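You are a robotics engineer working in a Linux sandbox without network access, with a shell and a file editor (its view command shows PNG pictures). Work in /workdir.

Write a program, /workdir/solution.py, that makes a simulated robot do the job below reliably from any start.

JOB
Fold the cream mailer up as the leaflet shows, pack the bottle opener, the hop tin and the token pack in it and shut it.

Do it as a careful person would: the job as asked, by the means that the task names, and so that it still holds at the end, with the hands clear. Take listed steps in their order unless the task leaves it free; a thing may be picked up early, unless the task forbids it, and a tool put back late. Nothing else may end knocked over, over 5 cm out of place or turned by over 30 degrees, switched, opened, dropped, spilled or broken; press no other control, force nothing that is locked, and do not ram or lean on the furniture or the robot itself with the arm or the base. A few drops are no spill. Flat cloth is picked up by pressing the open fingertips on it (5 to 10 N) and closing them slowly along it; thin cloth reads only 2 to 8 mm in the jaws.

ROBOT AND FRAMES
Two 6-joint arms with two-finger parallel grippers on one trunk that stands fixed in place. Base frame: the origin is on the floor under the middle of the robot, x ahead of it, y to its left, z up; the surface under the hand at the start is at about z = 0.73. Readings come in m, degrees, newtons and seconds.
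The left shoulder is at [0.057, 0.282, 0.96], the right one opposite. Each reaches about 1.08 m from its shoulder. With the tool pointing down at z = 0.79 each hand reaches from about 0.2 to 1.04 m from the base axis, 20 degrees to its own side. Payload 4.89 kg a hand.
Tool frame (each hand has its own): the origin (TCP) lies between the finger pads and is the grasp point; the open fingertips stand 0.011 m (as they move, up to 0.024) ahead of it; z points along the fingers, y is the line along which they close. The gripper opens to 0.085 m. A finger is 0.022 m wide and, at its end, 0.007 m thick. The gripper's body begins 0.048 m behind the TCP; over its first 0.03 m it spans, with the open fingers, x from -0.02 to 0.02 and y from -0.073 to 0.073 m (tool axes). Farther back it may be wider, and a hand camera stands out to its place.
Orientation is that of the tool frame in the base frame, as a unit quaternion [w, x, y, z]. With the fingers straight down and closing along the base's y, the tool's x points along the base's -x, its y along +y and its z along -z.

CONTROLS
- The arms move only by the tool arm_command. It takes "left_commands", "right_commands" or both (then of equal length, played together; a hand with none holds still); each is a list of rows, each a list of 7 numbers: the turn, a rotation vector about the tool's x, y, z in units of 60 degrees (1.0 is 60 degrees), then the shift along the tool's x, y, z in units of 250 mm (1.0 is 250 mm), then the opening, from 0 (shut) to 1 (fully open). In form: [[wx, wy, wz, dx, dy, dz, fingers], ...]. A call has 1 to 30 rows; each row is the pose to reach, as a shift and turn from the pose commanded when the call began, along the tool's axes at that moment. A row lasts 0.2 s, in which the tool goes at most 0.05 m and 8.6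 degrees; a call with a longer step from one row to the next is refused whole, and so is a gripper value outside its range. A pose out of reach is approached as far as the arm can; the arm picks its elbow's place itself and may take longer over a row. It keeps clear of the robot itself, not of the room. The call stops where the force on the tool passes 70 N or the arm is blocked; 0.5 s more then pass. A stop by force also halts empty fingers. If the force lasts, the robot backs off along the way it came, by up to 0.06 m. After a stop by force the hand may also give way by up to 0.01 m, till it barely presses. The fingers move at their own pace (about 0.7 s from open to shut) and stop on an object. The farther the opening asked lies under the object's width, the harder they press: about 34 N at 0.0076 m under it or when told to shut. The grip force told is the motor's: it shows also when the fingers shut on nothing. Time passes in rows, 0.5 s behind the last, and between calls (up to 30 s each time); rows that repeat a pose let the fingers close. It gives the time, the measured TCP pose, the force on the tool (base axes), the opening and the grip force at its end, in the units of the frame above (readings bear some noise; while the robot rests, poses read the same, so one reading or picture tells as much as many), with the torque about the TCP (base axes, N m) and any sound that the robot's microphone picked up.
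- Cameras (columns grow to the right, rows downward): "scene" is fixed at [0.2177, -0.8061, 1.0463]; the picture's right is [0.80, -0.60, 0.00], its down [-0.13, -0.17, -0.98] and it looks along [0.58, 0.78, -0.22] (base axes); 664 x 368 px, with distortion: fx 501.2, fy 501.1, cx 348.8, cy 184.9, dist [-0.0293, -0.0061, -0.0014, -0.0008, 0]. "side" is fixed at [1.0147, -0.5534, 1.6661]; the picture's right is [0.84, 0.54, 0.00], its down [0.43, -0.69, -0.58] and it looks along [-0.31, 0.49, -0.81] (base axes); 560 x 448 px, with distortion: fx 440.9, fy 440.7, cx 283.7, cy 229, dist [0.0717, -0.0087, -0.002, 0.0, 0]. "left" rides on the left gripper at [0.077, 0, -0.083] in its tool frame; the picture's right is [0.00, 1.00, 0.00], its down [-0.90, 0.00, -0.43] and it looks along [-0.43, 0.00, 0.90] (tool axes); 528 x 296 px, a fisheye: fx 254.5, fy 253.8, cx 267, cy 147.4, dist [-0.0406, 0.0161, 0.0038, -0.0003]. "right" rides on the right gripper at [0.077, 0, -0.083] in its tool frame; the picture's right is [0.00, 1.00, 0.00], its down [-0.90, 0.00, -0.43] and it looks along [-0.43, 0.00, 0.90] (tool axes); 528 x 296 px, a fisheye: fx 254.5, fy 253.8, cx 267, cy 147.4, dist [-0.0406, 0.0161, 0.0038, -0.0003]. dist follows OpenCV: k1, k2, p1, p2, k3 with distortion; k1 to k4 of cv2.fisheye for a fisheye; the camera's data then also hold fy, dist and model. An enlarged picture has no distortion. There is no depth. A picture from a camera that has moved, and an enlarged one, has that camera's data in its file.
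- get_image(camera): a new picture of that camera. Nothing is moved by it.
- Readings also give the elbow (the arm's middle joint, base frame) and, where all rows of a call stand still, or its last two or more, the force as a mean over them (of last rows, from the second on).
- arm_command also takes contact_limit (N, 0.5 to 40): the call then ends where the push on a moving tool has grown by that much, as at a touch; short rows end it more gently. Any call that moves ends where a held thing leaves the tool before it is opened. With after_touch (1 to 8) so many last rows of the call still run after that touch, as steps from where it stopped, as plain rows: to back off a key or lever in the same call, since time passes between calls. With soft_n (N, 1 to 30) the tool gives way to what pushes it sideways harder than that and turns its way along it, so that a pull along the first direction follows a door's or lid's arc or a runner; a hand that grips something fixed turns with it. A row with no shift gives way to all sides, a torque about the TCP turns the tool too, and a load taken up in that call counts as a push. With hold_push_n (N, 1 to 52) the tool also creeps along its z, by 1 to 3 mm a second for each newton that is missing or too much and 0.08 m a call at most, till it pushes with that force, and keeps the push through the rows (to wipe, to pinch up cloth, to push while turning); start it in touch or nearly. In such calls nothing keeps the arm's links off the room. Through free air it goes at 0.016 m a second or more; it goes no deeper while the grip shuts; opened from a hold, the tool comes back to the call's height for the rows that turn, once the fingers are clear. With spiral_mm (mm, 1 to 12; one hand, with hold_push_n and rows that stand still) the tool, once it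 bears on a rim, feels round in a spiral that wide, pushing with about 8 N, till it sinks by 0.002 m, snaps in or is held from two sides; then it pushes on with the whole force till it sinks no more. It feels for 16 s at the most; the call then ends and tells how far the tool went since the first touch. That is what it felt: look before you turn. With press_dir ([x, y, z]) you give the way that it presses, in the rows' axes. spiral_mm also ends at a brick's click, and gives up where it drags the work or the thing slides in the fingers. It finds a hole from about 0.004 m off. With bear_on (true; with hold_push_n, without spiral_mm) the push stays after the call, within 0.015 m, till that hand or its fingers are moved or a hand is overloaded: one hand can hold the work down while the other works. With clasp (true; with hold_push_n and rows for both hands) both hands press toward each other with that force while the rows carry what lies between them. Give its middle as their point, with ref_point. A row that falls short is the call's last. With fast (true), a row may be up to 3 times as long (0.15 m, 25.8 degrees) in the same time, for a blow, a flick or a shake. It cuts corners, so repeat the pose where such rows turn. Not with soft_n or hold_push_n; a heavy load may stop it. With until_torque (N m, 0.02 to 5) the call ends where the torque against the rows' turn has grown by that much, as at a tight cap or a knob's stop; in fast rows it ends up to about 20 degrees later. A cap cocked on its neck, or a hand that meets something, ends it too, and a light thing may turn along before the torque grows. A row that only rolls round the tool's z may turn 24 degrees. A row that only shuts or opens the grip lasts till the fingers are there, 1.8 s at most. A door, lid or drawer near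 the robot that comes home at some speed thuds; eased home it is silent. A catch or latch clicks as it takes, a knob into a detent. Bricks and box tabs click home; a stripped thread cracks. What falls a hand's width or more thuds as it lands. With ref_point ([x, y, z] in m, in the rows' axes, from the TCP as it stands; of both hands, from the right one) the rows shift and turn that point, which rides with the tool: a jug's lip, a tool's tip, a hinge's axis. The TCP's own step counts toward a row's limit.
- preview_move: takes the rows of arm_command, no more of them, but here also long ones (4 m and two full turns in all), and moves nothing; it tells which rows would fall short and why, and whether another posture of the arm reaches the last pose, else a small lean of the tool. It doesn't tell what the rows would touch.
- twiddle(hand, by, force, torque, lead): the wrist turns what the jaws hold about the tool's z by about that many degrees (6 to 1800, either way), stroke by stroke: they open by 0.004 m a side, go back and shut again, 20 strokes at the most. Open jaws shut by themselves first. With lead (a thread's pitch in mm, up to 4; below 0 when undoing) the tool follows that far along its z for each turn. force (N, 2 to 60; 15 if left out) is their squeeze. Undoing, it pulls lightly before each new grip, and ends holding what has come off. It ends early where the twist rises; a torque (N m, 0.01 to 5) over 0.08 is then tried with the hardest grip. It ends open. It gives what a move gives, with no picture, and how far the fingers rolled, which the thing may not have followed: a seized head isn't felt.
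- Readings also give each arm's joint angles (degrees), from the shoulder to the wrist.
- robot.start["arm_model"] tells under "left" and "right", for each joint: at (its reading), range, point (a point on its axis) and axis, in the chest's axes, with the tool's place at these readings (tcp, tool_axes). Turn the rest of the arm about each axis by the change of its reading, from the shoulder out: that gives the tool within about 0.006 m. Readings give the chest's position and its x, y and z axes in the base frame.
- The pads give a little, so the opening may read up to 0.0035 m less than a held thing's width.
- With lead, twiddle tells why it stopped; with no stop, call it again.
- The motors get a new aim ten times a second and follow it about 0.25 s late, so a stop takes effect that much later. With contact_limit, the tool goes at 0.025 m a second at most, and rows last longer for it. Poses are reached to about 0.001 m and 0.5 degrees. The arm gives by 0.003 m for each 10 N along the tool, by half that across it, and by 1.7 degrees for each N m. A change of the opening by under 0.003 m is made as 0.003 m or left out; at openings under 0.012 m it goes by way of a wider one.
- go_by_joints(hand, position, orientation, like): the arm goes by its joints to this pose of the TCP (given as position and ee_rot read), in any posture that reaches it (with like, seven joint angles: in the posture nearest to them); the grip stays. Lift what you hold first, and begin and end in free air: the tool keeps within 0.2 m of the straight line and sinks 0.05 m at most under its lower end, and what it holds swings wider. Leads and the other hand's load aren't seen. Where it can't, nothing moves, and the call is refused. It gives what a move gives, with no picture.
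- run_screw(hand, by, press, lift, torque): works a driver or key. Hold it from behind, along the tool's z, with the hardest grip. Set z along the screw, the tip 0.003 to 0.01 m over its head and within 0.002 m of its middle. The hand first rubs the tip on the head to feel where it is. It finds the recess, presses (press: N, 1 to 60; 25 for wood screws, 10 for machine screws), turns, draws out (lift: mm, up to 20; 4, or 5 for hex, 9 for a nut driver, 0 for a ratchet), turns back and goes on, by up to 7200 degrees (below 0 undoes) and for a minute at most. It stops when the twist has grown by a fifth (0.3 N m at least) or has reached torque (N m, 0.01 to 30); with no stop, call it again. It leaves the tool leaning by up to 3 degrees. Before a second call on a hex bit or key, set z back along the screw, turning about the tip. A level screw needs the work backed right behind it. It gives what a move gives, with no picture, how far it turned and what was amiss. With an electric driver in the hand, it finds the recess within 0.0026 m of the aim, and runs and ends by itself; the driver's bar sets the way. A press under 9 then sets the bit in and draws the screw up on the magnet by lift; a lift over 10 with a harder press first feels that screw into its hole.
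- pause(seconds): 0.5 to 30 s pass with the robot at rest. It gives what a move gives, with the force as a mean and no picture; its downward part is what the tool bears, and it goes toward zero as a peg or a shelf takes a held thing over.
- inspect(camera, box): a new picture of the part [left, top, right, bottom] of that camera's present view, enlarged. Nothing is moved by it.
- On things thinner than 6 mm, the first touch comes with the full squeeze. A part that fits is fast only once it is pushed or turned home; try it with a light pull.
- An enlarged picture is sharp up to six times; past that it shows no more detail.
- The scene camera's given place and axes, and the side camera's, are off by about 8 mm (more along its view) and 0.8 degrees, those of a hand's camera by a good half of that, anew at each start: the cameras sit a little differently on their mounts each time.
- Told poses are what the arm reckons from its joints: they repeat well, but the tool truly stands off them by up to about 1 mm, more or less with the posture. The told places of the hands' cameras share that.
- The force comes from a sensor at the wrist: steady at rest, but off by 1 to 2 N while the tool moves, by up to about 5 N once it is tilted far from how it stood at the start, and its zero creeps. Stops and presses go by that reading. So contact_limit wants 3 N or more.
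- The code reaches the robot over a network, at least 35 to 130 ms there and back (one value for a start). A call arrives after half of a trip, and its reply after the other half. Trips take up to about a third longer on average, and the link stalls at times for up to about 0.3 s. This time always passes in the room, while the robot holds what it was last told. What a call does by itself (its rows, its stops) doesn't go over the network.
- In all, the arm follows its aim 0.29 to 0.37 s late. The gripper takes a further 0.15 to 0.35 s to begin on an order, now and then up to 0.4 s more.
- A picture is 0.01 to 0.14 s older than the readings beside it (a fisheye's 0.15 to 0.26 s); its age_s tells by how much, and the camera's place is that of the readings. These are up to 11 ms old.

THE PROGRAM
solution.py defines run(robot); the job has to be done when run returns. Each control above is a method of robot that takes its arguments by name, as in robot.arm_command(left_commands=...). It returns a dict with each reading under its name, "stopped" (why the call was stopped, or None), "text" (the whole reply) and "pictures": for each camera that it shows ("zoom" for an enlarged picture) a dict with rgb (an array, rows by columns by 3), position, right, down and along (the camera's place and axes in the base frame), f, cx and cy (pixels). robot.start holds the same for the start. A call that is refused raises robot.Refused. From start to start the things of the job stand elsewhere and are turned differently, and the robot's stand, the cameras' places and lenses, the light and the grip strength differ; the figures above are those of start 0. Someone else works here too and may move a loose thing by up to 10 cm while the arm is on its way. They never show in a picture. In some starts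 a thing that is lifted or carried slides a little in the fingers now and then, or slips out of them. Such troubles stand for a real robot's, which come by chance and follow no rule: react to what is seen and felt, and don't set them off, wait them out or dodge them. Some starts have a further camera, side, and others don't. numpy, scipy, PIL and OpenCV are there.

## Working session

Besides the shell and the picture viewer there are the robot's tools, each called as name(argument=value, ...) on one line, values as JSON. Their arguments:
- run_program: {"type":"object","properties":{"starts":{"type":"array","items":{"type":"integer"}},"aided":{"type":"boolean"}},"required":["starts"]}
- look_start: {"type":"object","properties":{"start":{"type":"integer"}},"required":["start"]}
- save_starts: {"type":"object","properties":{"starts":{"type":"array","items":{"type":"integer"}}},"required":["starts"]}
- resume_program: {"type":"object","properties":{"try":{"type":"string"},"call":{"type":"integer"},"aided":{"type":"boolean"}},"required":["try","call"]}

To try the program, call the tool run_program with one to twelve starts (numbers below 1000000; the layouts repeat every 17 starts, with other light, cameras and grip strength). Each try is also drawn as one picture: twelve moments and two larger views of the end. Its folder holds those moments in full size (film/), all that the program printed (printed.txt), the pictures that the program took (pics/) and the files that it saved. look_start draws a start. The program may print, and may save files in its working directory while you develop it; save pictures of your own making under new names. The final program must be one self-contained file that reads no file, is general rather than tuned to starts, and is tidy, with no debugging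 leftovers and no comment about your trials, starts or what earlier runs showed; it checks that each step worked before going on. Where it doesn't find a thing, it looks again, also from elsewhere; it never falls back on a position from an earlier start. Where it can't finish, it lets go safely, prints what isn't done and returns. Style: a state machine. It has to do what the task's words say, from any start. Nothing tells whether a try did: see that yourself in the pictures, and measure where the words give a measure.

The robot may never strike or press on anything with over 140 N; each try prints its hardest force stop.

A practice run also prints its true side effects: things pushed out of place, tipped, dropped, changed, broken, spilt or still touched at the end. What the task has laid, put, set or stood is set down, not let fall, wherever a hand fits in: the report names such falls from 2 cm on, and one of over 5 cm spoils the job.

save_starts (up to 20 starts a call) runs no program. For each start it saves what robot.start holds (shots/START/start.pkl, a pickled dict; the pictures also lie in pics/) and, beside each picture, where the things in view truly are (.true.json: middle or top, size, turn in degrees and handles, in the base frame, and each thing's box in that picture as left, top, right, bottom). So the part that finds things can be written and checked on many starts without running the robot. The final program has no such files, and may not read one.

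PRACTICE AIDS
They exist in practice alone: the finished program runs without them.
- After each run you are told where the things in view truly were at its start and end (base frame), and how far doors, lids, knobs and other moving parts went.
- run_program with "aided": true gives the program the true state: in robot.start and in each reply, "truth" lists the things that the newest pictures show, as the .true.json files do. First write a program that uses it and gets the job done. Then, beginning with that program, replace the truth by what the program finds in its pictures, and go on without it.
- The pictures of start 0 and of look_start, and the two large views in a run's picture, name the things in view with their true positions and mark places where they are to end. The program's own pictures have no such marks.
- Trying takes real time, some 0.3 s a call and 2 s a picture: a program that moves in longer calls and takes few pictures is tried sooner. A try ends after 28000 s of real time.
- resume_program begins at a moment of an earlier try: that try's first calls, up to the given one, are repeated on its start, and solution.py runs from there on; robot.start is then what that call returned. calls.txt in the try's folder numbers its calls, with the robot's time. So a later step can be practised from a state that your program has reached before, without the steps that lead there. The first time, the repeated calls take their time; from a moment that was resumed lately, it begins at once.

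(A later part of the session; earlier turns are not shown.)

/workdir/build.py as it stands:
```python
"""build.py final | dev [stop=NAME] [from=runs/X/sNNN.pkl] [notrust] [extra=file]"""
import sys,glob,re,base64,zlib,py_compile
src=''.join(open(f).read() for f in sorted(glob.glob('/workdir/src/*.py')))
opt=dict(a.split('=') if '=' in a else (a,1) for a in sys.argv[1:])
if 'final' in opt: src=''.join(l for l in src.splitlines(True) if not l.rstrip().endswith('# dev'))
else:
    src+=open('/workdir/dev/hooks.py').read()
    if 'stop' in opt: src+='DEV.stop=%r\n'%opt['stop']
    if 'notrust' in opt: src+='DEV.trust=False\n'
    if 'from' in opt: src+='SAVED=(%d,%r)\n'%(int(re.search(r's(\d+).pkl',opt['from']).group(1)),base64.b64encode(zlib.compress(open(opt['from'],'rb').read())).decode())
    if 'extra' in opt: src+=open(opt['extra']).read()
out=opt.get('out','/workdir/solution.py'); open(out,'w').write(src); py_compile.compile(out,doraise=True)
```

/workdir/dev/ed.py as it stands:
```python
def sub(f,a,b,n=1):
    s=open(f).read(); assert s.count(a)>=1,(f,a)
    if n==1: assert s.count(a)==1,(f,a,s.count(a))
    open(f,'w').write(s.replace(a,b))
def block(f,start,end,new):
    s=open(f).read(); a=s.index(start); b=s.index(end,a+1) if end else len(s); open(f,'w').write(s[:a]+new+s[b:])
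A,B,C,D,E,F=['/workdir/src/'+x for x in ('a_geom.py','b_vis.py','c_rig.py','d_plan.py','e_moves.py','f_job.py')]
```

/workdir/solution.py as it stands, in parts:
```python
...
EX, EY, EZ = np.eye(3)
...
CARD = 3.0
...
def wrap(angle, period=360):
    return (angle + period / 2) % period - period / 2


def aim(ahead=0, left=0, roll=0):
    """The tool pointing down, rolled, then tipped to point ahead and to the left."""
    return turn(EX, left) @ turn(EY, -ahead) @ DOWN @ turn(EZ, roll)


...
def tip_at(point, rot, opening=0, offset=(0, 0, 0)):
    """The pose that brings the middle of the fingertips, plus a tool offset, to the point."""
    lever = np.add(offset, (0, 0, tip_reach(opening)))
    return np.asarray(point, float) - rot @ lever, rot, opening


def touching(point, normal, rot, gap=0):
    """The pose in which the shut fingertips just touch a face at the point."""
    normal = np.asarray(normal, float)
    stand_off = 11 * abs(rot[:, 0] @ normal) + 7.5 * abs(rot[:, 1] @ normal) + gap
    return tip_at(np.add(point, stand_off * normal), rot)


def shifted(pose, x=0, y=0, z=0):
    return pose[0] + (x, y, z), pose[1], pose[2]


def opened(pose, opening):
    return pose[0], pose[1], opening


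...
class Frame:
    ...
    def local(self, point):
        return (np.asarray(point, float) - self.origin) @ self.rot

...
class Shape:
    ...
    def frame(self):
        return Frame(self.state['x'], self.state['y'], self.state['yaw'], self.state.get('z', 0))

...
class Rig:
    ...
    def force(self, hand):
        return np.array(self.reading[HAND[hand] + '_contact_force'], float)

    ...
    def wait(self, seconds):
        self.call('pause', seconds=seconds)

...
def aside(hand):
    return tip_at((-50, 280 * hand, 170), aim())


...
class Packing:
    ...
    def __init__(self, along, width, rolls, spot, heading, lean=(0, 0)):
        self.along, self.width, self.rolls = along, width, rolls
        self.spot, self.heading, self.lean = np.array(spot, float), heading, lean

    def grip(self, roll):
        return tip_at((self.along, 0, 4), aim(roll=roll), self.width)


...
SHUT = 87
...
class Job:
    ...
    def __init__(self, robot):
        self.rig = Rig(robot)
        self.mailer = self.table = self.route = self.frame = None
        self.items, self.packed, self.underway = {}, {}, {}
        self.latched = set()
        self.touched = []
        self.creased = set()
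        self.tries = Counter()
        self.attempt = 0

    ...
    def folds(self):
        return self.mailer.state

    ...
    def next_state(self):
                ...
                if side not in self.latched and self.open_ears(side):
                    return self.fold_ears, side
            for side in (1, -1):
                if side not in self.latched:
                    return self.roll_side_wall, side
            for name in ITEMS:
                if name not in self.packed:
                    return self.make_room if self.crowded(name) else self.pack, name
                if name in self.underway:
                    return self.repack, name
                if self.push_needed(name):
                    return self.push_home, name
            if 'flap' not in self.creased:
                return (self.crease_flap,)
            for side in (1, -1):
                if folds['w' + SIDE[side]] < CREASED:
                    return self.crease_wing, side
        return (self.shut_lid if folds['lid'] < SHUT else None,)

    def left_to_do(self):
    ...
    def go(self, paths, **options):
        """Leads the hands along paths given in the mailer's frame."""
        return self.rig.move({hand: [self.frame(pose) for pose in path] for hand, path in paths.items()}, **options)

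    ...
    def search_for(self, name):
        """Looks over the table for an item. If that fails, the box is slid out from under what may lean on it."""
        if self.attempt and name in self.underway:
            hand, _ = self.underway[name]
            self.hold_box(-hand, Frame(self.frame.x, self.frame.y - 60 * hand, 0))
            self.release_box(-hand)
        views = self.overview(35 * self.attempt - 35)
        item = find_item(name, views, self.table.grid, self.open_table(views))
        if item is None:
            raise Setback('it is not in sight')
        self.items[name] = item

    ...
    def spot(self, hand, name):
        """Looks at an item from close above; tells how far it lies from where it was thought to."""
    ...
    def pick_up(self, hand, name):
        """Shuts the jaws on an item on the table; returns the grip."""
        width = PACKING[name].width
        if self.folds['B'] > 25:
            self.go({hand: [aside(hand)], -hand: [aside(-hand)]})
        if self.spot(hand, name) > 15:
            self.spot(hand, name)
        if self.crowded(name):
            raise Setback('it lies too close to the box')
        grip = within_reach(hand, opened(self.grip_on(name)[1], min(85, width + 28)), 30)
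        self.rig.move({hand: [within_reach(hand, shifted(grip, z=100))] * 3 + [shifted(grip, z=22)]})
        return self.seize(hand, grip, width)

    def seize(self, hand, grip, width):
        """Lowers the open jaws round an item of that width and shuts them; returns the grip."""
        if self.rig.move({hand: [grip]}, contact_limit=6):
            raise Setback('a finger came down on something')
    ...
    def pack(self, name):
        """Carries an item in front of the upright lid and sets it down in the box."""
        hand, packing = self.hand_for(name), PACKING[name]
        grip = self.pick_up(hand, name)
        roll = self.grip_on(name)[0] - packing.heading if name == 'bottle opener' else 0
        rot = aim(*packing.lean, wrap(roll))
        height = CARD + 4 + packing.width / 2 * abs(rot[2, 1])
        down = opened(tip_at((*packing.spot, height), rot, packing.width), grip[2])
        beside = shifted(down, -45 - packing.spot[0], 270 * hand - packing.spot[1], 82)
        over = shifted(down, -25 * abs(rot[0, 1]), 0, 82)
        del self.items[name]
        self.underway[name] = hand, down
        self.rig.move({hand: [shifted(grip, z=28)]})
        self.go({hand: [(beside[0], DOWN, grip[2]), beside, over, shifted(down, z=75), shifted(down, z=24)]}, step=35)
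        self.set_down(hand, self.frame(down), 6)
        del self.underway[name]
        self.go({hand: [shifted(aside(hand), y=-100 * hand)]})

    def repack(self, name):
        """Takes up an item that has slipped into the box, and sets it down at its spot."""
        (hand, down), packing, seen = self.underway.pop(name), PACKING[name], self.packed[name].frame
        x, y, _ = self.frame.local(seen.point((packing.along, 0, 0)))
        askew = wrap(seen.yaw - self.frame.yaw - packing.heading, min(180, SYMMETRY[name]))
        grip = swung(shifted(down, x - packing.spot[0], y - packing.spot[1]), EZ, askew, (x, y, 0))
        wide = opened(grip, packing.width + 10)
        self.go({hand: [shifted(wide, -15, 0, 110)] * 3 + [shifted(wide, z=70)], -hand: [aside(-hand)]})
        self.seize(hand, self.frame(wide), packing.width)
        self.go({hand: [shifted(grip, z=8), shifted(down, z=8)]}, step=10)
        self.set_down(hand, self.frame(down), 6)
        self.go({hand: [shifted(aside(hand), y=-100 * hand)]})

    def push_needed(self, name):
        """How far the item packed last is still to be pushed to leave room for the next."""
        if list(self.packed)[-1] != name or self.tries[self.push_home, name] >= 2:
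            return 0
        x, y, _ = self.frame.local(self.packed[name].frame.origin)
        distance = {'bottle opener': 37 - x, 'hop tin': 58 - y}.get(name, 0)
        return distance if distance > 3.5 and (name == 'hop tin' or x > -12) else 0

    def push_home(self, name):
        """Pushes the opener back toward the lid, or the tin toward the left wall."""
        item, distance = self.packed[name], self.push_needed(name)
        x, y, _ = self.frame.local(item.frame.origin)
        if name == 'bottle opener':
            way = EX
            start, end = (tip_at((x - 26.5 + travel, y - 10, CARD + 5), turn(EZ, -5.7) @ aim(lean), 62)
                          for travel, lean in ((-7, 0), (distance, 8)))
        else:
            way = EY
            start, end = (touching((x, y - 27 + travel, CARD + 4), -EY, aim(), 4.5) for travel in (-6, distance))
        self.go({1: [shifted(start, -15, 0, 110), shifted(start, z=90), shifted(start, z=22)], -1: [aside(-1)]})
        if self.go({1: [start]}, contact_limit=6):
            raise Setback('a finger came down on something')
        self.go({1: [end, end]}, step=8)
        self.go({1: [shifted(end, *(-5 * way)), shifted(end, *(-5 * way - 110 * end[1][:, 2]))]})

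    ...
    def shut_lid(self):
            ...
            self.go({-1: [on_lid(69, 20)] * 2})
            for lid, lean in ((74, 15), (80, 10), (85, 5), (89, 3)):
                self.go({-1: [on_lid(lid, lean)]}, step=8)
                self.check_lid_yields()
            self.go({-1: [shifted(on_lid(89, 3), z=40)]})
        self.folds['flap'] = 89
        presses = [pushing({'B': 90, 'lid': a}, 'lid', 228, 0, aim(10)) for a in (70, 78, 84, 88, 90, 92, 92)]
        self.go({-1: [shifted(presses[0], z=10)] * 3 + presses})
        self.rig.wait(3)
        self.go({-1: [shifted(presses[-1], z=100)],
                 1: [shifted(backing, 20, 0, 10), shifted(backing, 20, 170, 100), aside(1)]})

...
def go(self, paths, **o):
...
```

```bash
cd /workdir; cat runs/041_start340/printed.txt; ls runs/041_start340 | head; grep -n "pack" runs/041_start340/log.txt 2>/dev/null | head -20 | cut -c1-200; sed -n 300,372p src/f_job.py
```

```text
raise_front_wall []: stopped in row 14 (left hand): the force on the tool passed its limit at 70 N (the readings are from after the stop); the commanded pose is now the measured one
pack ['bottle opener']: stopped in row 26 (left hand): the held thing left the tool; the commanded pose is now the measured one
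The mailer is folded, packed and shut.
calls.txt
film
film.png
pics
printed.txt
solution.py
        self.go({1: [shifted(hold, z=60), shifted(hold, z=3)], -1: [shifted(start, -10, 0, 90), shifted(start, -10)]})
        self.rig.bear_down(1, 22)
        self.go({-1: [shifted(start, z=-12)] + [front_wall_finger(a) for a in angles if a <= 30]}, step=10)
        self.go({-1: [front_wall_finger(a) for a in angles if 30 < a <= 120]}, step=6)
        self.go({-1: [front_wall_finger(a) for a in angles if a > 120]}, step=2)
        self.rig.wait(12)
        self.creased.add('F')
        back = [pushing({'F': a}, 'F', -108, -30, aim(22, 20)) for a in (130, 110, 90, 70)]
        self.go({-1: back + [shifted(back[-1], -10, -15, 60)]})
        self.go({1: [shifted(hold, z=100)]})

    def raise_back_wall(self):
        """Tips the blank by its front wall to get a finger under the lid, then bends the back wall over."""
        front, seen = self.folds['F'], self.folds['B']
        self.expect(B=90, eBL=-24, eBR=-24)
        corner_hold = touching((-15, 170, CARD), EZ, aim(0, -30))
        if seen < 25:
            low = touching((260, -62, 2), EZ, UNDER_LID)
            middle_hold = touching((5, 0, CARD), EZ, aim(5, -28))
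            self.pinch(1, 25)
            self.slide_box(1, Frame(min(self.frame.x, max(595, self.table.edge + 45)), self.frame.y, 0),
                           pinching(1, front, 0, 25))
            self.go({-1: [shifted(aside(-1), 100), shifted(low, 0, -100, 120), shifted(low, 0, -100, 5)]})
            self.go({1: [swung(pinching(1, front - 15, 0, 25), EX, -14, (0, 200, 0))]}, step=30, swing=5)
            self.go({-1: [low]}, step=25)
            self.go({1: [shifted(pinching(1, front - 5, 0, 25), z=1)], -1: [lid_lifter(11)]}, step=25, swing=5)
            self.go({1: [pinching(1, front - 5, 30, 25)]})
            self.go({1: [shifted(pinching(1, front, 30, 25), -10, 0, 60), shifted(middle_hold, z=75),
                         shifted(middle_hold, z=8)]})
            self.rig.bear_down(1, 20)
            self.go({-1: [lid_lifter(a) for a in (*range(15, 91, 5), 80, 70, 60, 50, 40)]})
            self.go({1: [shifted(middle_hold, z=20), shifted(corner_hold, z=20), shifted(corner_hold, z=3)]})
        else:
            self.go({1: [shifted(corner_hold, -30, 30, 120), shifted(corner_hold, z=3)],
                     -1: [aside(-1), shifted(lid_lifter(seen - 12), y=-150), lid_lifter(seen - 12)]})
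        self.rig.bear_down(1, 30)
        self.go({-1: [lid_lifter(a) for a in range(50, 101, 10) if a > seen - 12]
                 + [pushing({'B': a}, 'flap', 268, -66, UNDER_LID) for a in (112, 120, 126)]})
        steep = aim(-10, 15, 90)
        self.go({-1: [pushing({'B': 126}, 'lid', 190, -40, turn(EZ, 25) @ aim(0, 45, 90)),
                      pushing({'B': 126}, 'B', 110, -10, steep)]}, step=30)
        self.go({-1: [pushing({'B': a}, 'B', 110, -10, steep) for a in (134, 140, 145, 150, 154, 158, 160, 160)]})
        self.rig.wait(14)
        self.creased.add('B')
        self.go({-1: [pushing({'B': a}, 'B', 110, -10, steep) for a in (135, 115)] + [tip_at((150, -10, 60), steep)]},
                step=30)
        self.go({-1: [tip_at((150, -270, 130), steep), aside(-1)], 1: [shifted(corner_hold, -20, 30, 130)]})

    def pinch(self, hand, y):
        """Takes the front wall between the jaws, while the other hand goes to wait beside the box."""
        wide = pinching(hand, self.folds['F'], 42, y)
        self.go({hand: [shifted(wide, z=85), wide], -hand: [aside(-hand)]})
        self.go({hand: [opened(wide, 0)]})
        if not 1.5 < self.rig.gap(hand) < 5:
            raise Setback('the jaws missed the front wall')

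    def slide_box(self, hand, place, grip):
        """Slides the pinched box to the place."""
        self.frame = place
        self.folds.update(x=place.x, y=place.y, yaw=place.yaw)
        self.go({hand: [grip]}, step=15, swing=4)

    def hold_box(self, hand, place=None):
        """Holds the box by its front wall at the place, or else at its work place."""
        self.pinch(hand, 45 * hand)
        self.slide_box(hand, place or work_place(self.table, self.frame, self.route[-1]),
                       pinching(hand, 88, 0, 45 * hand))

    def release_box(self, hand):
        self.go({hand: [pinching(hand, 88, 30, 45 * hand)]})
        self.go({hand: [shifted(pinching(hand, 88, 30, 45 * hand), z=85)]})

    def fold_ears(self, side):
```

View /workdir/runs/059_start477/film.png

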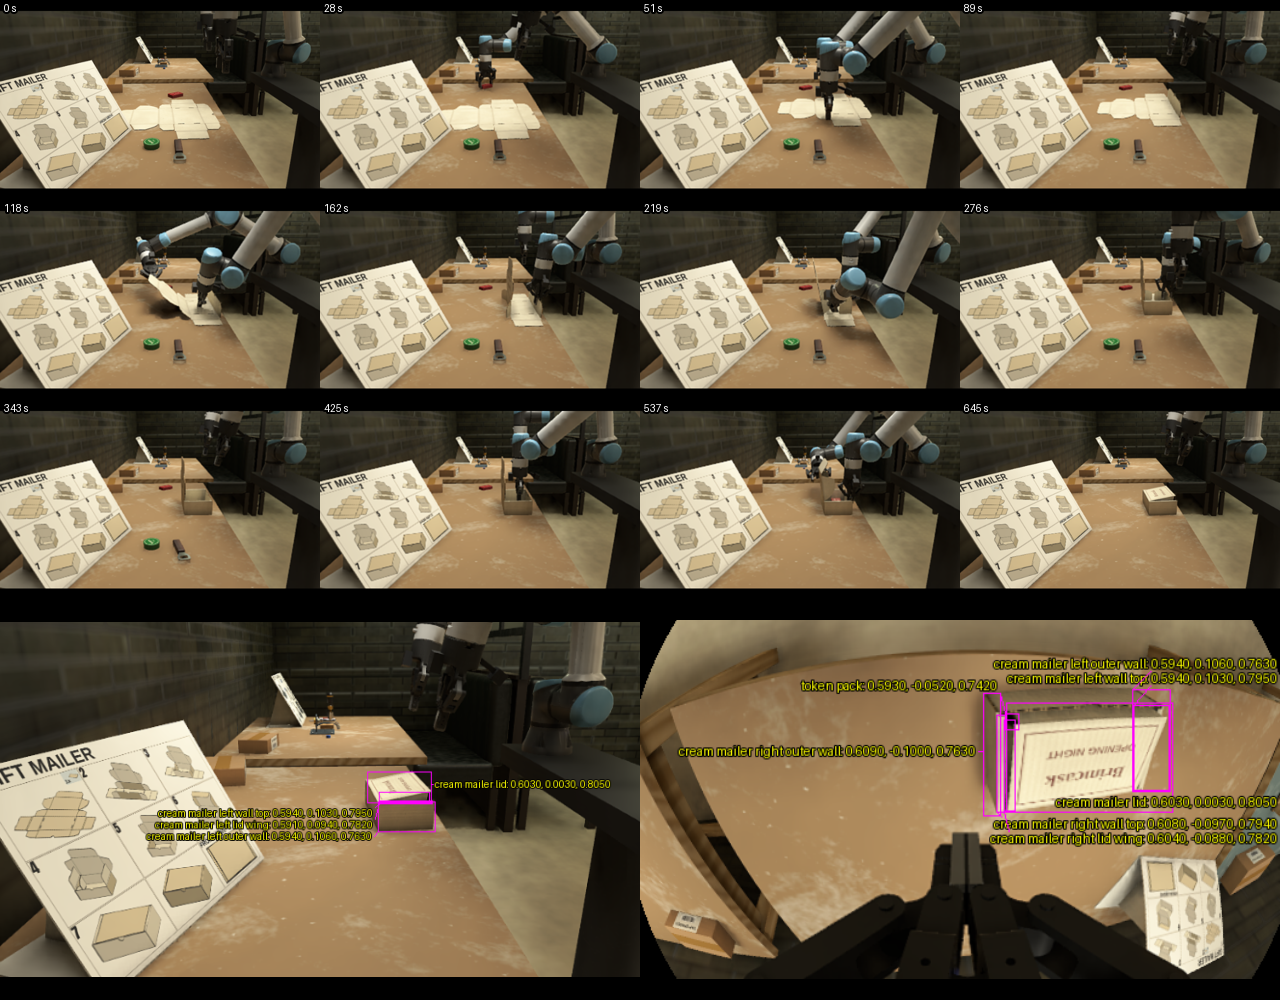

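```bash
cd /workdir; cat > /tmp/e.py <<'EOF'
exec(open('/workdir/dev/ed.py').read())
s=open(F).read()
a=s.index("    def repack(self, name):"); b=s.index("    def push_needed(self, name):")
open(F,'w').write(s[:a]+s[b:])
sub(F,"""                if name in self.underway:
                    return self.repack, name
""","")
sub(F,"""        return self.seize(hand, grip, width)

    def seize(self, hand, grip, width):
        \"\"\"Lowers the open jaws round an item of that width and shuts them; returns the grip.\"\"\"
""","")
sub(F,"            hand, _ = self.underway[name]\n","            hand = self.underway[name]\n")
sub(F,"""        rot = aim(*packing.lean, wrap(roll))
        height = CARD + 4 + packing.width / 2 * abs(rot[2, 1])
        down = opened(tip_at((*packing.spot, height), rot, packing.width), grip[2])
        beside = shifted(down, -45 - packing.spot[0], 270 * hand - packing.spot[1], 82)
        over = shifted(down, -25 * abs(rot[0, 1]), 0, 82)
        del self.items[name]
        self.underway[name] = hand, down
""","""        (x, y), (ahead, left) = packing.spot, packing.lean
        if self.opener_at_front():
            x, ahead = 31, 8
        rot = aim(ahead, left, wrap(roll))
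        down = opened(tip_at((x, y, CARD + 4 + packing.width / 2 * abs(rot[2, 1])), rot, packing.width), grip[2])
        beside = shifted(down, -45 - x, 270 * hand - y, 82)
        over = shifted(down, -25 * abs(rot[0, 1]), 0, 82)
        del self.items[name]
        self.underway[name] = hand
""")
sub(F,"""        del self.underway[name]
        self.go({hand: [shifted(aside(hand), y=-100 * hand)]})

    def push_needed""","""        self.go({hand: [shifted(aside(hand), y=-100 * hand)]})

    def opener_at_front(self):
        \"\"\"Whether the opener has slipped in too near the front wall to be pushed back; the rest then goes behind it.\"\"\"
        opener = self.packed.get('bottle opener')
        return opener is not None and self.frame.local(opener.frame.origin)[0] < -12

    def push_needed""")
sub(F,"""        distance = {'bottle opener': 37 - x, 'hop tin': 58 - y}.get(name, 0)
        return distance if distance > 3.5 and (name == 'hop tin' or x > -12) else 0
""","""        distance = {'bottle opener': 0 if self.opener_at_front() else 37 - x, 'hop tin': 58 - y}.get(name, 0)
        return distance if distance > 3.5 else 0
""")
sub(F,"""            start, end = (touching((x, y - 27 + travel, CARD + 4), -EY, aim(), 4.5) for travel in (-6, distance))
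""","""            start, end = (touching((x, y - 27 + travel, CARD + 4), -EY, aim(8 * self.opener_at_front()), 4.5)
                          for travel in (-6, distance))
""")
sub(F,"""        return (self.shut_lid if folds['lid'] < SHUT else None,)
""","""        return (None if self.lid_seated and folds['lid'] >= SHUT else self.shut_lid,)
""")
sub(F,"""        self.creased = set()
""","""        self.creased = set()
        self.lid_seated = False
""")
sub(F,"""        self.rig.wait(3)
        self.go({-1: [shifted(presses[-1], z=100)],""","""        self.rig.wait(3)
        self.lid_seated = self.rig.force(-1)[2] < 15
        self.go({-1: [shifted(presses[-1], z=100)],""")
sub(E,"self.spot, self.heading, self.lean = np.array(spot, float), heading, lean","self.spot, self.heading, self.lean = spot, heading, lean")
EOF
python3 /tmp/e.py; grep -n "packing.spot\|underway" src/*.py; awk 'length>120{print FILENAME": "FNR}' src/*.py
cat > dev/x_drop.py <<'EOF'

DROPS = [('bottle opener', 90), ('bottle opener', 50), ('bottle opener', 15), ('bottle opener', 70)]
STARTS = [482, 483, 484, 485]
EOF
git -C /workdir status >/dev/null 2>&1; sed -n '/^_go = Job.go/,$p' runs/059_start477/solution.py >> dev/x_drop.py; python3 build.py dev notrust extra=dev/x_drop.py; tail -18 solution.py
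```

```text
src/f_job.py:19:        self.items, self.packed, self.underway = {}, {}, {}
src/f_job.py:232:        if self.attempt and name in self.underway:
src/f_job.py:233:            hand = self.underway[name]
src/f_job.py:521:        (x, y), (ahead, left) = packing.spot, packing.lean
src/f_job.py:529:        self.underway[name] = hand
    log('END', ' '.join('%s=%.0f' % kv for kv in angles().items()))
DEV.trust=False

DROPS = [('bottle opener', 90), ('bottle opener', 50), ('bottle opener', 15), ('bottle opener', 70)]
STARTS = [482, 483, 484, 485]
_go = Job.go
def go(self, paths, **o):
    f = sys._getframe(1)
    if f.f_code.co_name == 'pack' and self.rig.load and DEV.drop and f.f_locals['name'] == DEV.drop[0]:
        hand = self.rig.load; p = paths[hand]; y = abs(DEV.drop[1]) * hand; DEV.drop = None
        k = np.clip((y - p[1][0][1]) / (p[2][0][1] - p[1][0][1]), 0, 1); mid = (p[1][0] + (p[2][0] - p[1][0]) * k, p[1][1], p[1][2])
        _go(self, {hand: p[:2] + [mid]}, **o); self.rig.load = None
        _go(self, {hand: [opened(mid, min(85, mid[2] + 20))]})
        raise Setback('forced drop at %.0f' % y)
    return _go(self, paths, **o)
Job.go = go
_m = re.search(r'start(\d+)', os.getcwd())
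DEV.drop = DROPS[STARTS.index(int(_m.group(1)))] if _m and int(_m.group(1)) in STARTS else None
```

run_program(starts=[482,483,484,485], aided=true)

```text
start 482: the program ran to its end; ended at 576 s after 293 calls; force stops 0; side effects: gift opener was dropped, not set down; bottle opener was let fall 6 cm into its place; picture: runs/060_start482/film.png
truly, at the start (base frame, m): cream mailer middle [0.656, -0.008, 0.731], turned -102.0 degrees; bottle opener middle [0.634, 0.326, 0.739], turned -9.0 degrees; cream mailer inside top [0.66, -0.009, 0.733], turned -102.0 degrees; hop tin middle [0.783, 0.359, 0.739], turned -113.0 degrees; token pack middle [0.737, -0.275, 0.739], turned -65.0 degrees; cream mailer left inner wall middle [0.7, 0.191, 0.731], turned to 0.0 degrees (shut 90.0, open 0.0); cream mailer left wall top middle [0.692, 0.158, 0.731], turned to 0.0 degrees (shut 90.0, open 0.0); cream mailer left front ear middle [0.594, 0.136, 0.731], turned to -0.0 degrees (shut 90.0, open 0.0); cream mailer left outer wall middle [0.685, 0.124, 0.731], turned to 0.0 degrees (shut 90.0, open 0.0); cream mailer right inner wall middle [0.612, -0.207, 0.731], turned to 0.0 degrees (shut 90.0, open 0.0); cream mailer left back ear middle [0.773, 0.097, 0.731], turned to 0.0 degrees (shut 90.0, open 0.0); cream mailer right wall top middle [0.619, -0.174, 0.731], turned to 0.0 degrees (shut 90.0, open 0.0); cream mailer right outer wall middle [0.626, -0.14, 0.731], turned to 0.0 degrees (shut 90.0, open 0.0); cream mailer right front ear middle [0.539, -0.112, 0.731], turned to -0.0 degrees (shut 90.0, open 0.0); leaflet middle [0.95, 0.337, 0.863], turned -92.0 degrees; cream mailer front wall middle [0.565, 0.012, 0.731], turned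 to 0.0 degrees (shut 90.0, open 0.0)
truly, at the end (base frame, m): cream mailer middle [0.571, -0.012, 0.731], turned -88.0 degrees; bottle opener middle [0.538, 0.017, 0.742], turned -88.0 degrees; cream mailer inside top [0.575, -0.012, 0.733], turned -88.0 degrees; hop tin middle [0.598, 0.047, 0.742], turned -115.0 degrees; token pack middle [0.599, -0.037, 0.742], turned -91.0 degrees; cream mailer left wall top middle [0.567, 0.088, 0.795], turned to 88.0 degrees (shut 90.0, open 0.0); cream mailer right wall top middle [0.574, -0.113, 0.794], turned to 92.2 degrees (shut 90.0, open 0.0); cream mailer left lid wing middle [0.566, 0.078, 0.779], turned to 92.8 degrees (shut 90.0, open 0.0); cream mailer right lid wing middle [0.572, -0.104, 0.779], turned to 91.0 degrees (shut 90.0, open 0.0); cream mailer right front ear middle [0.539, -0.114, 0.762], turned to 89.5 degrees (shut 90.0, open 0.0); cream mailer left front ear middle [0.533, 0.087, 0.762], turned to 89.5 degrees (shut 90.0, open 0.0); cream mailer left outer wall middle [0.567, 0.091, 0.763], turned to 89.6 degrees (shut 90.0, open 0.0); cream mailer right outer wall middle [0.574, -0.116, 0.763], turned to 89.6 degrees (shut 90.0, open 0.0); cream mailer left inner wall middle [0.568, 0.084, 0.764], turned to 91.3 degrees (shut 90.0, open 0.0); cream mailer right inner wall middle [0.574, -0.109, 0.763], turned to 87.1 degrees (shut 90.0, open 0.0); cream mailer left back ear middle [0.602, 0.089, 0.762], turned to 89.5 degrees (shut 90.0, open 0.0)
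truly, parts that move: cream mailer left inner wall turns from 90 (shut) to 0 (open) degrees: 0 at the start, 0 to 108.9 on the way, 91.3 at the end; cream mailer left wall top turns from 90 (shut) to 0 (open) degrees: 0 at the start, 0 to 99.3 on the way, 88 at the end; cream mailer left front ear turns from 90 (shut) to 0 (open) degrees: -0 at the start, -12.2 to 145.6 on the way, 89.5 at the end; cream mailer left outer wall turns from 90 (shut) to 0 (open) degrees: 0 at the start, -0.1 to 90.4 on the way, 89.6 at the end; cream mailer right inner wall turns from 90 (shut) to 0 (open) degrees: 0 at the start, -0.1 to 109.3 on the way, 87.1 at the end; cream mailer left back ear turns from 90 (shut) to 0 (open) degrees: 0 at the start, -48.5 to 146.3 on the way, 89.5 at the end; cream mailer right wall top turns from 90 (shut) to 0 (open) degrees: 0 at the start, 0 to 99.5 on the way, 92.2 at the end; cream mailer right outer wall turns from 90 (shut) to 0 (open) degrees: 0 at the start, 0 to 90.4 on the way, 89.6 at the end
pack ['bottle opener']: forced drop at 90
Not done: shutting the lid

start 483: the program ran to its end; ended at 601 s after 305 calls; force stops 0; side effects: gift opener was dropped, not set down; bottle opener was let fall 7 cm into its place; picture: runs/060_start483/film.png
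truly, at the start (base frame, m): cream mailer middle [0.687, 0.038, 0.731], turned -134.0 degrees; bottle opener middle [0.69, 0.38, 0.739], turned 91.0 degrees; cream mailer inside top [0.69, 0.035, 0.733], turned -134.0 degrees; hop tin middle [0.808, 0.316, 0.739], turned -44.0 degrees; token pack middle [0.67, -0.349, 0.739], turned -160.0 degrees; cream mailer left front ear middle [0.711, 0.193, 0.731], turned to -0.0 degrees (shut 90.0, open 0.0); cream mailer right back ear middle [0.664, -0.118, 0.731], turned to 0.0 degrees (shut 90.0, open 0.0); cream mailer right lid wing middle [0.739, -0.175, 0.731], turned to 0.0 degrees (shut 90.0, open 0.0); cream mailer right inner wall middle [0.544, -0.108, 0.731], turned to 0.0 degrees (shut 90.0, open 0.0); cream mailer right wall top middle [0.568, -0.084, 0.731], turned to 0.0 degrees (shut 90.0, open 0.0); cream mailer left inner wall middle [0.83, 0.183, 0.731], turned to 0.0 degrees (shut 90.0, open 0.0); leaflet middle [0.997, 0.369, 0.863], turned -83.0 degrees; cream mailer left wall top middle [0.806, 0.159, 0.731], turned to 0.0 degrees (shut 90.0, open 0.0); cream mailer right outer wall middle [0.593, -0.059, 0.731], turned to 0.0 degrees (shut 90.0, open 0.0); cream mailer left outer wall middle [0.782, 0.134, 0.731], turned to 0.0 degrees (shut 90.0, open 0.0); cream mailer front wall middle [0.621, 0.103, 0.731], turned to 0.0 degrees (shut 90.0, open 0.0)
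truly, at the end (base frame, m): cream mailer middle [0.63, -0.001, 0.731], turned -88.0 degrees; bottle opener middle [0.604, 0.032, 0.742], turned -88.0 degrees; cream mailer inside top [0.634, -0.001, 0.733], turned -88.0 degrees; hop tin middle [0.654, 0.058, 0.742], turned -42.0 degrees; token pack middle [0.651, -0.026, 0.742], turned -92.0 degrees; cream mailer left wall top middle [0.627, 0.099, 0.795], turned to 86.0 degrees (shut 90.0, open 0.0); cream mailer right wall top middle [0.633, -0.101, 0.794], turned to 93.5 degrees (shut 90.0, open 0.0); cream mailer left lid wing middle [0.626, 0.091, 0.78], turned to 90.4 degrees (shut 90.0, open 0.0); cream mailer right lid wing middle [0.632, -0.093, 0.78], turned to 91.4 degrees (shut 90.0, open 0.0); cream mailer right front ear middle [0.599, -0.102, 0.762], turned to 89.5 degrees (shut 90.0, open 0.0); cream mailer left front ear middle [0.592, 0.098, 0.762], turned to 89.5 degrees (shut 90.0, open 0.0); cream mailer left outer wall middle [0.627, 0.102, 0.763], turned to 89.6 degrees (shut 90.0, open 0.0); cream mailer right outer wall middle [0.633, -0.105, 0.763], turned to 89.6 degrees (shut 90.0, open 0.0); cream mailer left inner wall middle [0.627, 0.095, 0.764], turned to 93.3 degrees (shut 90.0, open 0.0); cream mailer right inner wall middle [0.633, -0.097, 0.763], turned to 85.9 degrees (shut 90.0, open 0.0); cream mailer left back ear middle [0.661, 0.1, 0.762], turned to 89.5 degrees (shut 90.0, open 0.0)
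truly, parts that move: cream mailer left front ear turns from 90 (shut) to 0 (open) degrees: -0 at the start, -18.5 to 146 on the way, 89.5 at the end; cream mailer right back ear turns from 90 (shut) to 0 (open) degrees: 0 at the start, -47.9 to 145 on the way, 89.5 at the end; cream mailer right lid wing turns from 90 (shut) to 0 (open) degrees: 0 at the start, 0 to 161.2 on the way, 91.4 at the end; cream mailer right inner wall turns from 90 (shut) to 0 (open) degrees: 0 at the start, 0 to 99.2 on the way, 85.9 at the end; cream mailer right wall top turns from 90 (shut) to 0 (open) degrees: 0 at the start, 0 to 99.6 on the way, 93.5 at the end; cream mailer left inner wall turns from 90 (shut) to 0 (open) degrees: 0 at the start, 0 to 99.1 on the way, 93.3 at the end; cream mailer left wall top turns from 90 (shut) to 0 (open) degrees: 0 at the start, -0.6 to 99.2 on the way, 86 at the end; cream mailer right outer wall turns from 90 (shut) to 0 (open) degrees: 0 at the start, 0 to 90.4 on the way, 89.6 at the end
pack ['bottle opener']: forced drop at 50
Not done: shutting the lid

start 484: the program ran to its end; ended at 599 s after 308 calls; force stops 0; side effects: gift opener was dropped, not set down; bottle opener was let fall 8 cm into its place; picture: runs/060_start484/film.png
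truly, at the start (base frame, m): cream mailer middle [0.601, -0.026, 0.731], turned 60.0 degrees; bottle opener middle [0.572, 0.263, 0.739], turned -106.0 degrees; cream mailer inside top [0.597, -0.024, 0.733], turned 60.0 degrees; hop tin middle [0.681, 0.285, 0.739], turned -61.0 degrees; token pack middle [0.482, -0.484, 0.739], turned -88.0 degrees; cream mailer left inner wall middle [0.497, -0.202, 0.731], turned to 0.0 degrees (shut 90.0, open 0.0); cream mailer left wall top middle [0.515, -0.172, 0.731], turned to 0.0 degrees (shut 90.0, open 0.0); cream mailer left front ear middle [0.615, -0.182, 0.731], turned to -0.0 degrees (shut 90.0, open 0.0); cream mailer left outer wall middle [0.532, -0.142, 0.731], turned to 0.0 degrees (shut 90.0, open 0.0); cream mailer right back ear middle [0.586, 0.131, 0.731], turned to 0.0 degrees (shut 90.0, open 0.0); cream mailer right inner wall middle [0.704, 0.15, 0.731], turned to 0.0 degrees (shut 90.0, open 0.0); cream mailer right wall top middle [0.687, 0.121, 0.731], turned to 0.0 degrees (shut 90.0, open 0.0); cream mailer right lid wing middle [0.499, 0.168, 0.731], turned to 0.0 degrees (shut 90.0, open 0.0); cream mailer right outer wall middle [0.669, 0.091, 0.731], turned to 0.0 degrees (shut 90.0, open 0.0); cream mailer left back ear middle [0.457, -0.089, 0.731], turned to 0.0 degrees (shut 90.0, open 0.0); cream mailer front wall middle [0.681, -0.073, 0.731], turned to 0.0 degrees (shut 90.0, open 0.0)
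truly, at the end (base frame, m): cream mailer middle [0.568, -0.057, 0.731], turned -89.0 degrees; bottle opener middle [0.545, -0.05, 0.742], turned -89.0 degrees; cream mailer inside top [0.572, -0.057, 0.733], turned -89.0 degrees; hop tin middle [0.596, 0.004, 0.742], turned -62.0 degrees; token pack middle [0.596, -0.082, 0.742], turned -90.0 degrees; cream mailer right wall top middle [0.571, -0.157, 0.794], turned to 91.6 degrees (shut 90.0, open 0.0); cream mailer left wall top middle [0.566, 0.043, 0.795], turned to 84.9 degrees (shut 90.0, open 0.0); cream mailer right front ear middle [0.536, -0.158, 0.762], turned to 89.5 degrees (shut 90.0, open 0.0); cream mailer left front ear middle [0.532, 0.042, 0.762], turned to 89.5 degrees (shut 90.0, open 0.0); cream mailer right lid wing middle [0.571, -0.148, 0.769], turned to 91.7 degrees (shut 90.0, open 0.0); cream mailer left lid wing middle [0.566, 0.035, 0.769], turned to 90.5 degrees (shut 90.0, open 0.0); cream mailer right outer wall middle [0.571, -0.16, 0.763], turned to 89.6 degrees (shut 90.0, open 0.0); cream mailer left outer wall middle [0.566, 0.047, 0.763], turned to 89.6 degrees (shut 90.0, open 0.0); cream mailer right inner wall middle [0.571, -0.153, 0.763], turned to 87.8 degrees (shut 90.0, open 0.0); cream mailer left inner wall middle [0.566, 0.039, 0.764], turned to 94.4 degrees (shut 90.0, open 0.0); cream mailer right back ear middle [0.604, -0.156, 0.761], turned to 89.6 degrees (shut 90.0, open 0.0)
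truly, parts that move: cream mailer left inner wall turns from 90 (shut) to 0 (open) degrees: 0 at the start, 0 to 101.7 on the way, 94.4 at the end; cream mailer left wall top turns from 90 (shut) to 0 (open) degrees: 0 at the start, -0.8 to 99.1 on the way, 84.9 at the end; cream mailer left front ear turns from 90 (shut) to 0 (open) degrees: -0 at the start, -10.6 to 139.4 on the way, 89.5 at the end; cream mailer left outer wall turns from 90 (shut) to 0 (open) degrees: 0 at the start, 0 to 90.4 on the way, 89.6 at the end; cream mailer right back ear turns from 90 (shut) to 0 (open) degrees: 0 at the start, -53.4 to 141.9 on the way, 89.6 at the end; cream mailer right inner wall turns from 90 (shut) to 0 (open) degrees: 0 at the start, 0 to 99.6 on the way, 87.8 at the end; cream mailer right wall top turns from 90 (shut) to 0 (open) degrees: 0 at the start, -0.1 to 99.6 on the way, 91.6 at the end; cream mailer right lid wing turns from 90 (shut) to 0 (open) degrees: 0 at the start, 0 to 161.6 on the way, 91.7 at the end
pack ['bottle opener']: forced drop at 15
The mailer is folded, packed and shut.

start 485: the program ran to its end; ended at 585 s after 296 calls; force stops 0; side effects: gift opener was dropped, not set down; bottle opener was let fall 8 cm into its place; picture: runs/060_start485/film.png
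truly, at the start (base frame, m): cream mailer middle [0.646, -0.054, 0.731], turned 3.0 degrees; bottle opener middle [0.512, 0.429, 0.739], turned -170.0 degrees; cream mailer inside top [0.646, -0.05, 0.733], turned 3.0 degrees; hop tin middle [0.666, 0.356, 0.739], turned -137.0 degrees; token pack middle [0.504, -0.274, 0.739], turned 120.0 degrees; cream mailer tuck flap middle [0.631, 0.217, 0.731], turned to -0.0 degrees (shut 90.0, open 0.0); cream mailer left front ear middle [0.524, -0.153, 0.731], turned to -0.0 degrees (shut 90.0, open 0.0); cream mailer left outer wall middle [0.511, -0.062, 0.731], turned to 0.0 degrees (shut 90.0, open 0.0); cream mailer left wall top middle [0.476, -0.064, 0.731], turned to 0.0 degrees (shut 90.0, open 0.0); cream mailer front wall middle [0.651, -0.147, 0.731], turned to 0.0 degrees (shut 90.0, open 0.0); cream mailer left inner wall middle [0.442, -0.066, 0.731], turned to 0.0 degrees (shut 90.0, open 0.0); cream mailer lid middle [0.636, 0.13, 0.731], turned to -0.0 degrees (shut 90.0, open 0.0); leaflet middle [0.857, 0.316, 0.863], turned -83.0 degrees; cream mailer left lid wing middle [0.52, 0.124, 0.731], turned to 0.0 degrees (shut 90.0, open 0.0); cream mailer left back ear middle [0.514, 0.03, 0.731], turned to 0.0 degrees (shut 90.0, open 0.0); cream mailer right lid wing middle [0.751, 0.137, 0.731], turned to 0.0 degrees (shut 90.0, open 0.0)
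truly, at the end (base frame, m): cream mailer middle [0.554, -0.01, 0.731], turned -87.0 degrees; bottle opener middle [0.523, 0.022, 0.742], turned -87.0 degrees; cream mailer inside top [0.558, -0.01, 0.733], turned -87.0 degrees; hop tin middle [0.579, 0.049, 0.742], turned -133.0 degrees; token pack middle [0.58, -0.034, 0.742], turned 90.0 degrees; cream mailer left wall top middle [0.549, 0.09, 0.795], turned to 88.4 degrees (shut 90.0, open 0.0); cream mailer right wall top middle [0.559, -0.11, 0.795], turned to 88.3 degrees (shut 90.0, open 0.0); cream mailer left lid wing middle [0.547, 0.081, 0.78], turned to 89.9 degrees (shut 90.0, open 0.0); cream mailer right lid wing middle [0.557, -0.102, 0.78], turned to 91.2 degrees (shut 90.0, open 0.0); cream mailer right front ear middle [0.525, -0.112, 0.762], turned to 89.5 degrees (shut 90.0, open 0.0); cream mailer left front ear middle [0.514, 0.088, 0.762], turned to 89.5 degrees (shut 90.0, open 0.0); cream mailer left outer wall middle [0.549, 0.093, 0.763], turned to 89.6 degrees (shut 90.0, open 0.0); cream mailer left inner wall middle [0.549, 0.086, 0.764], turned to 91.0 degrees (shut 90.0, open 0.0); cream mailer right outer wall middle [0.56, -0.114, 0.763], turned to 89.6 degrees (shut 90.0, open 0.0); cream mailer right inner wall middle [0.559, -0.107, 0.764], turned to 91.0 degrees (shut 90.0, open 0.0); cream mailer left back ear middle [0.583, 0.091, 0.762], turned to 89.5 degrees (shut 90.0, open 0.0)
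truly, parts that move: cream mailer tuck flap turns from 90 (shut) to 0 (open) degrees: -0 at the start, -0 to 116.9 on the way, 96 at the end; cream mailer left front ear turns from 90 (shut) to 0 (open) degrees: -0 at the start, -13.7 to 144.4 on the way, 89.5 at the end; cream mailer left outer wall turns from 90 (shut) to 0 (open) degrees: 0 at the start, -0.1 to 90.4 on the way, 89.6 at the end; cream mailer left wall top turns from 90 (shut) to 0 (open) degrees: 0 at the start, -0.5 to 99.3 on the way, 88.4 at the end; cream mailer front wall turns from 90 (shut) to 0 (open) degrees: 0 at the start, 0 to 141.4 on the way, 89.2 at the end; cream mailer left inner wall turns from 90 (shut) to 0 (open) degrees: 0 at the start, 0 to 108.2 on the way, 91 at the end; cream mailer lid turns from 90 (shut) to 0 (open) degrees: -0 at the start, -5.5 to 83.5 on the way, 82.1 at the end; cream mailer left lid wing turns from 90 (shut) to 0 (open) degrees: 0 at the start, 0 to 160.1 on the way, 89.9 at the end
pack ['bottle opener']: the jaws missed it
pack ['bottle opener']: forced drop at 70
Not done: shutting the lid
```

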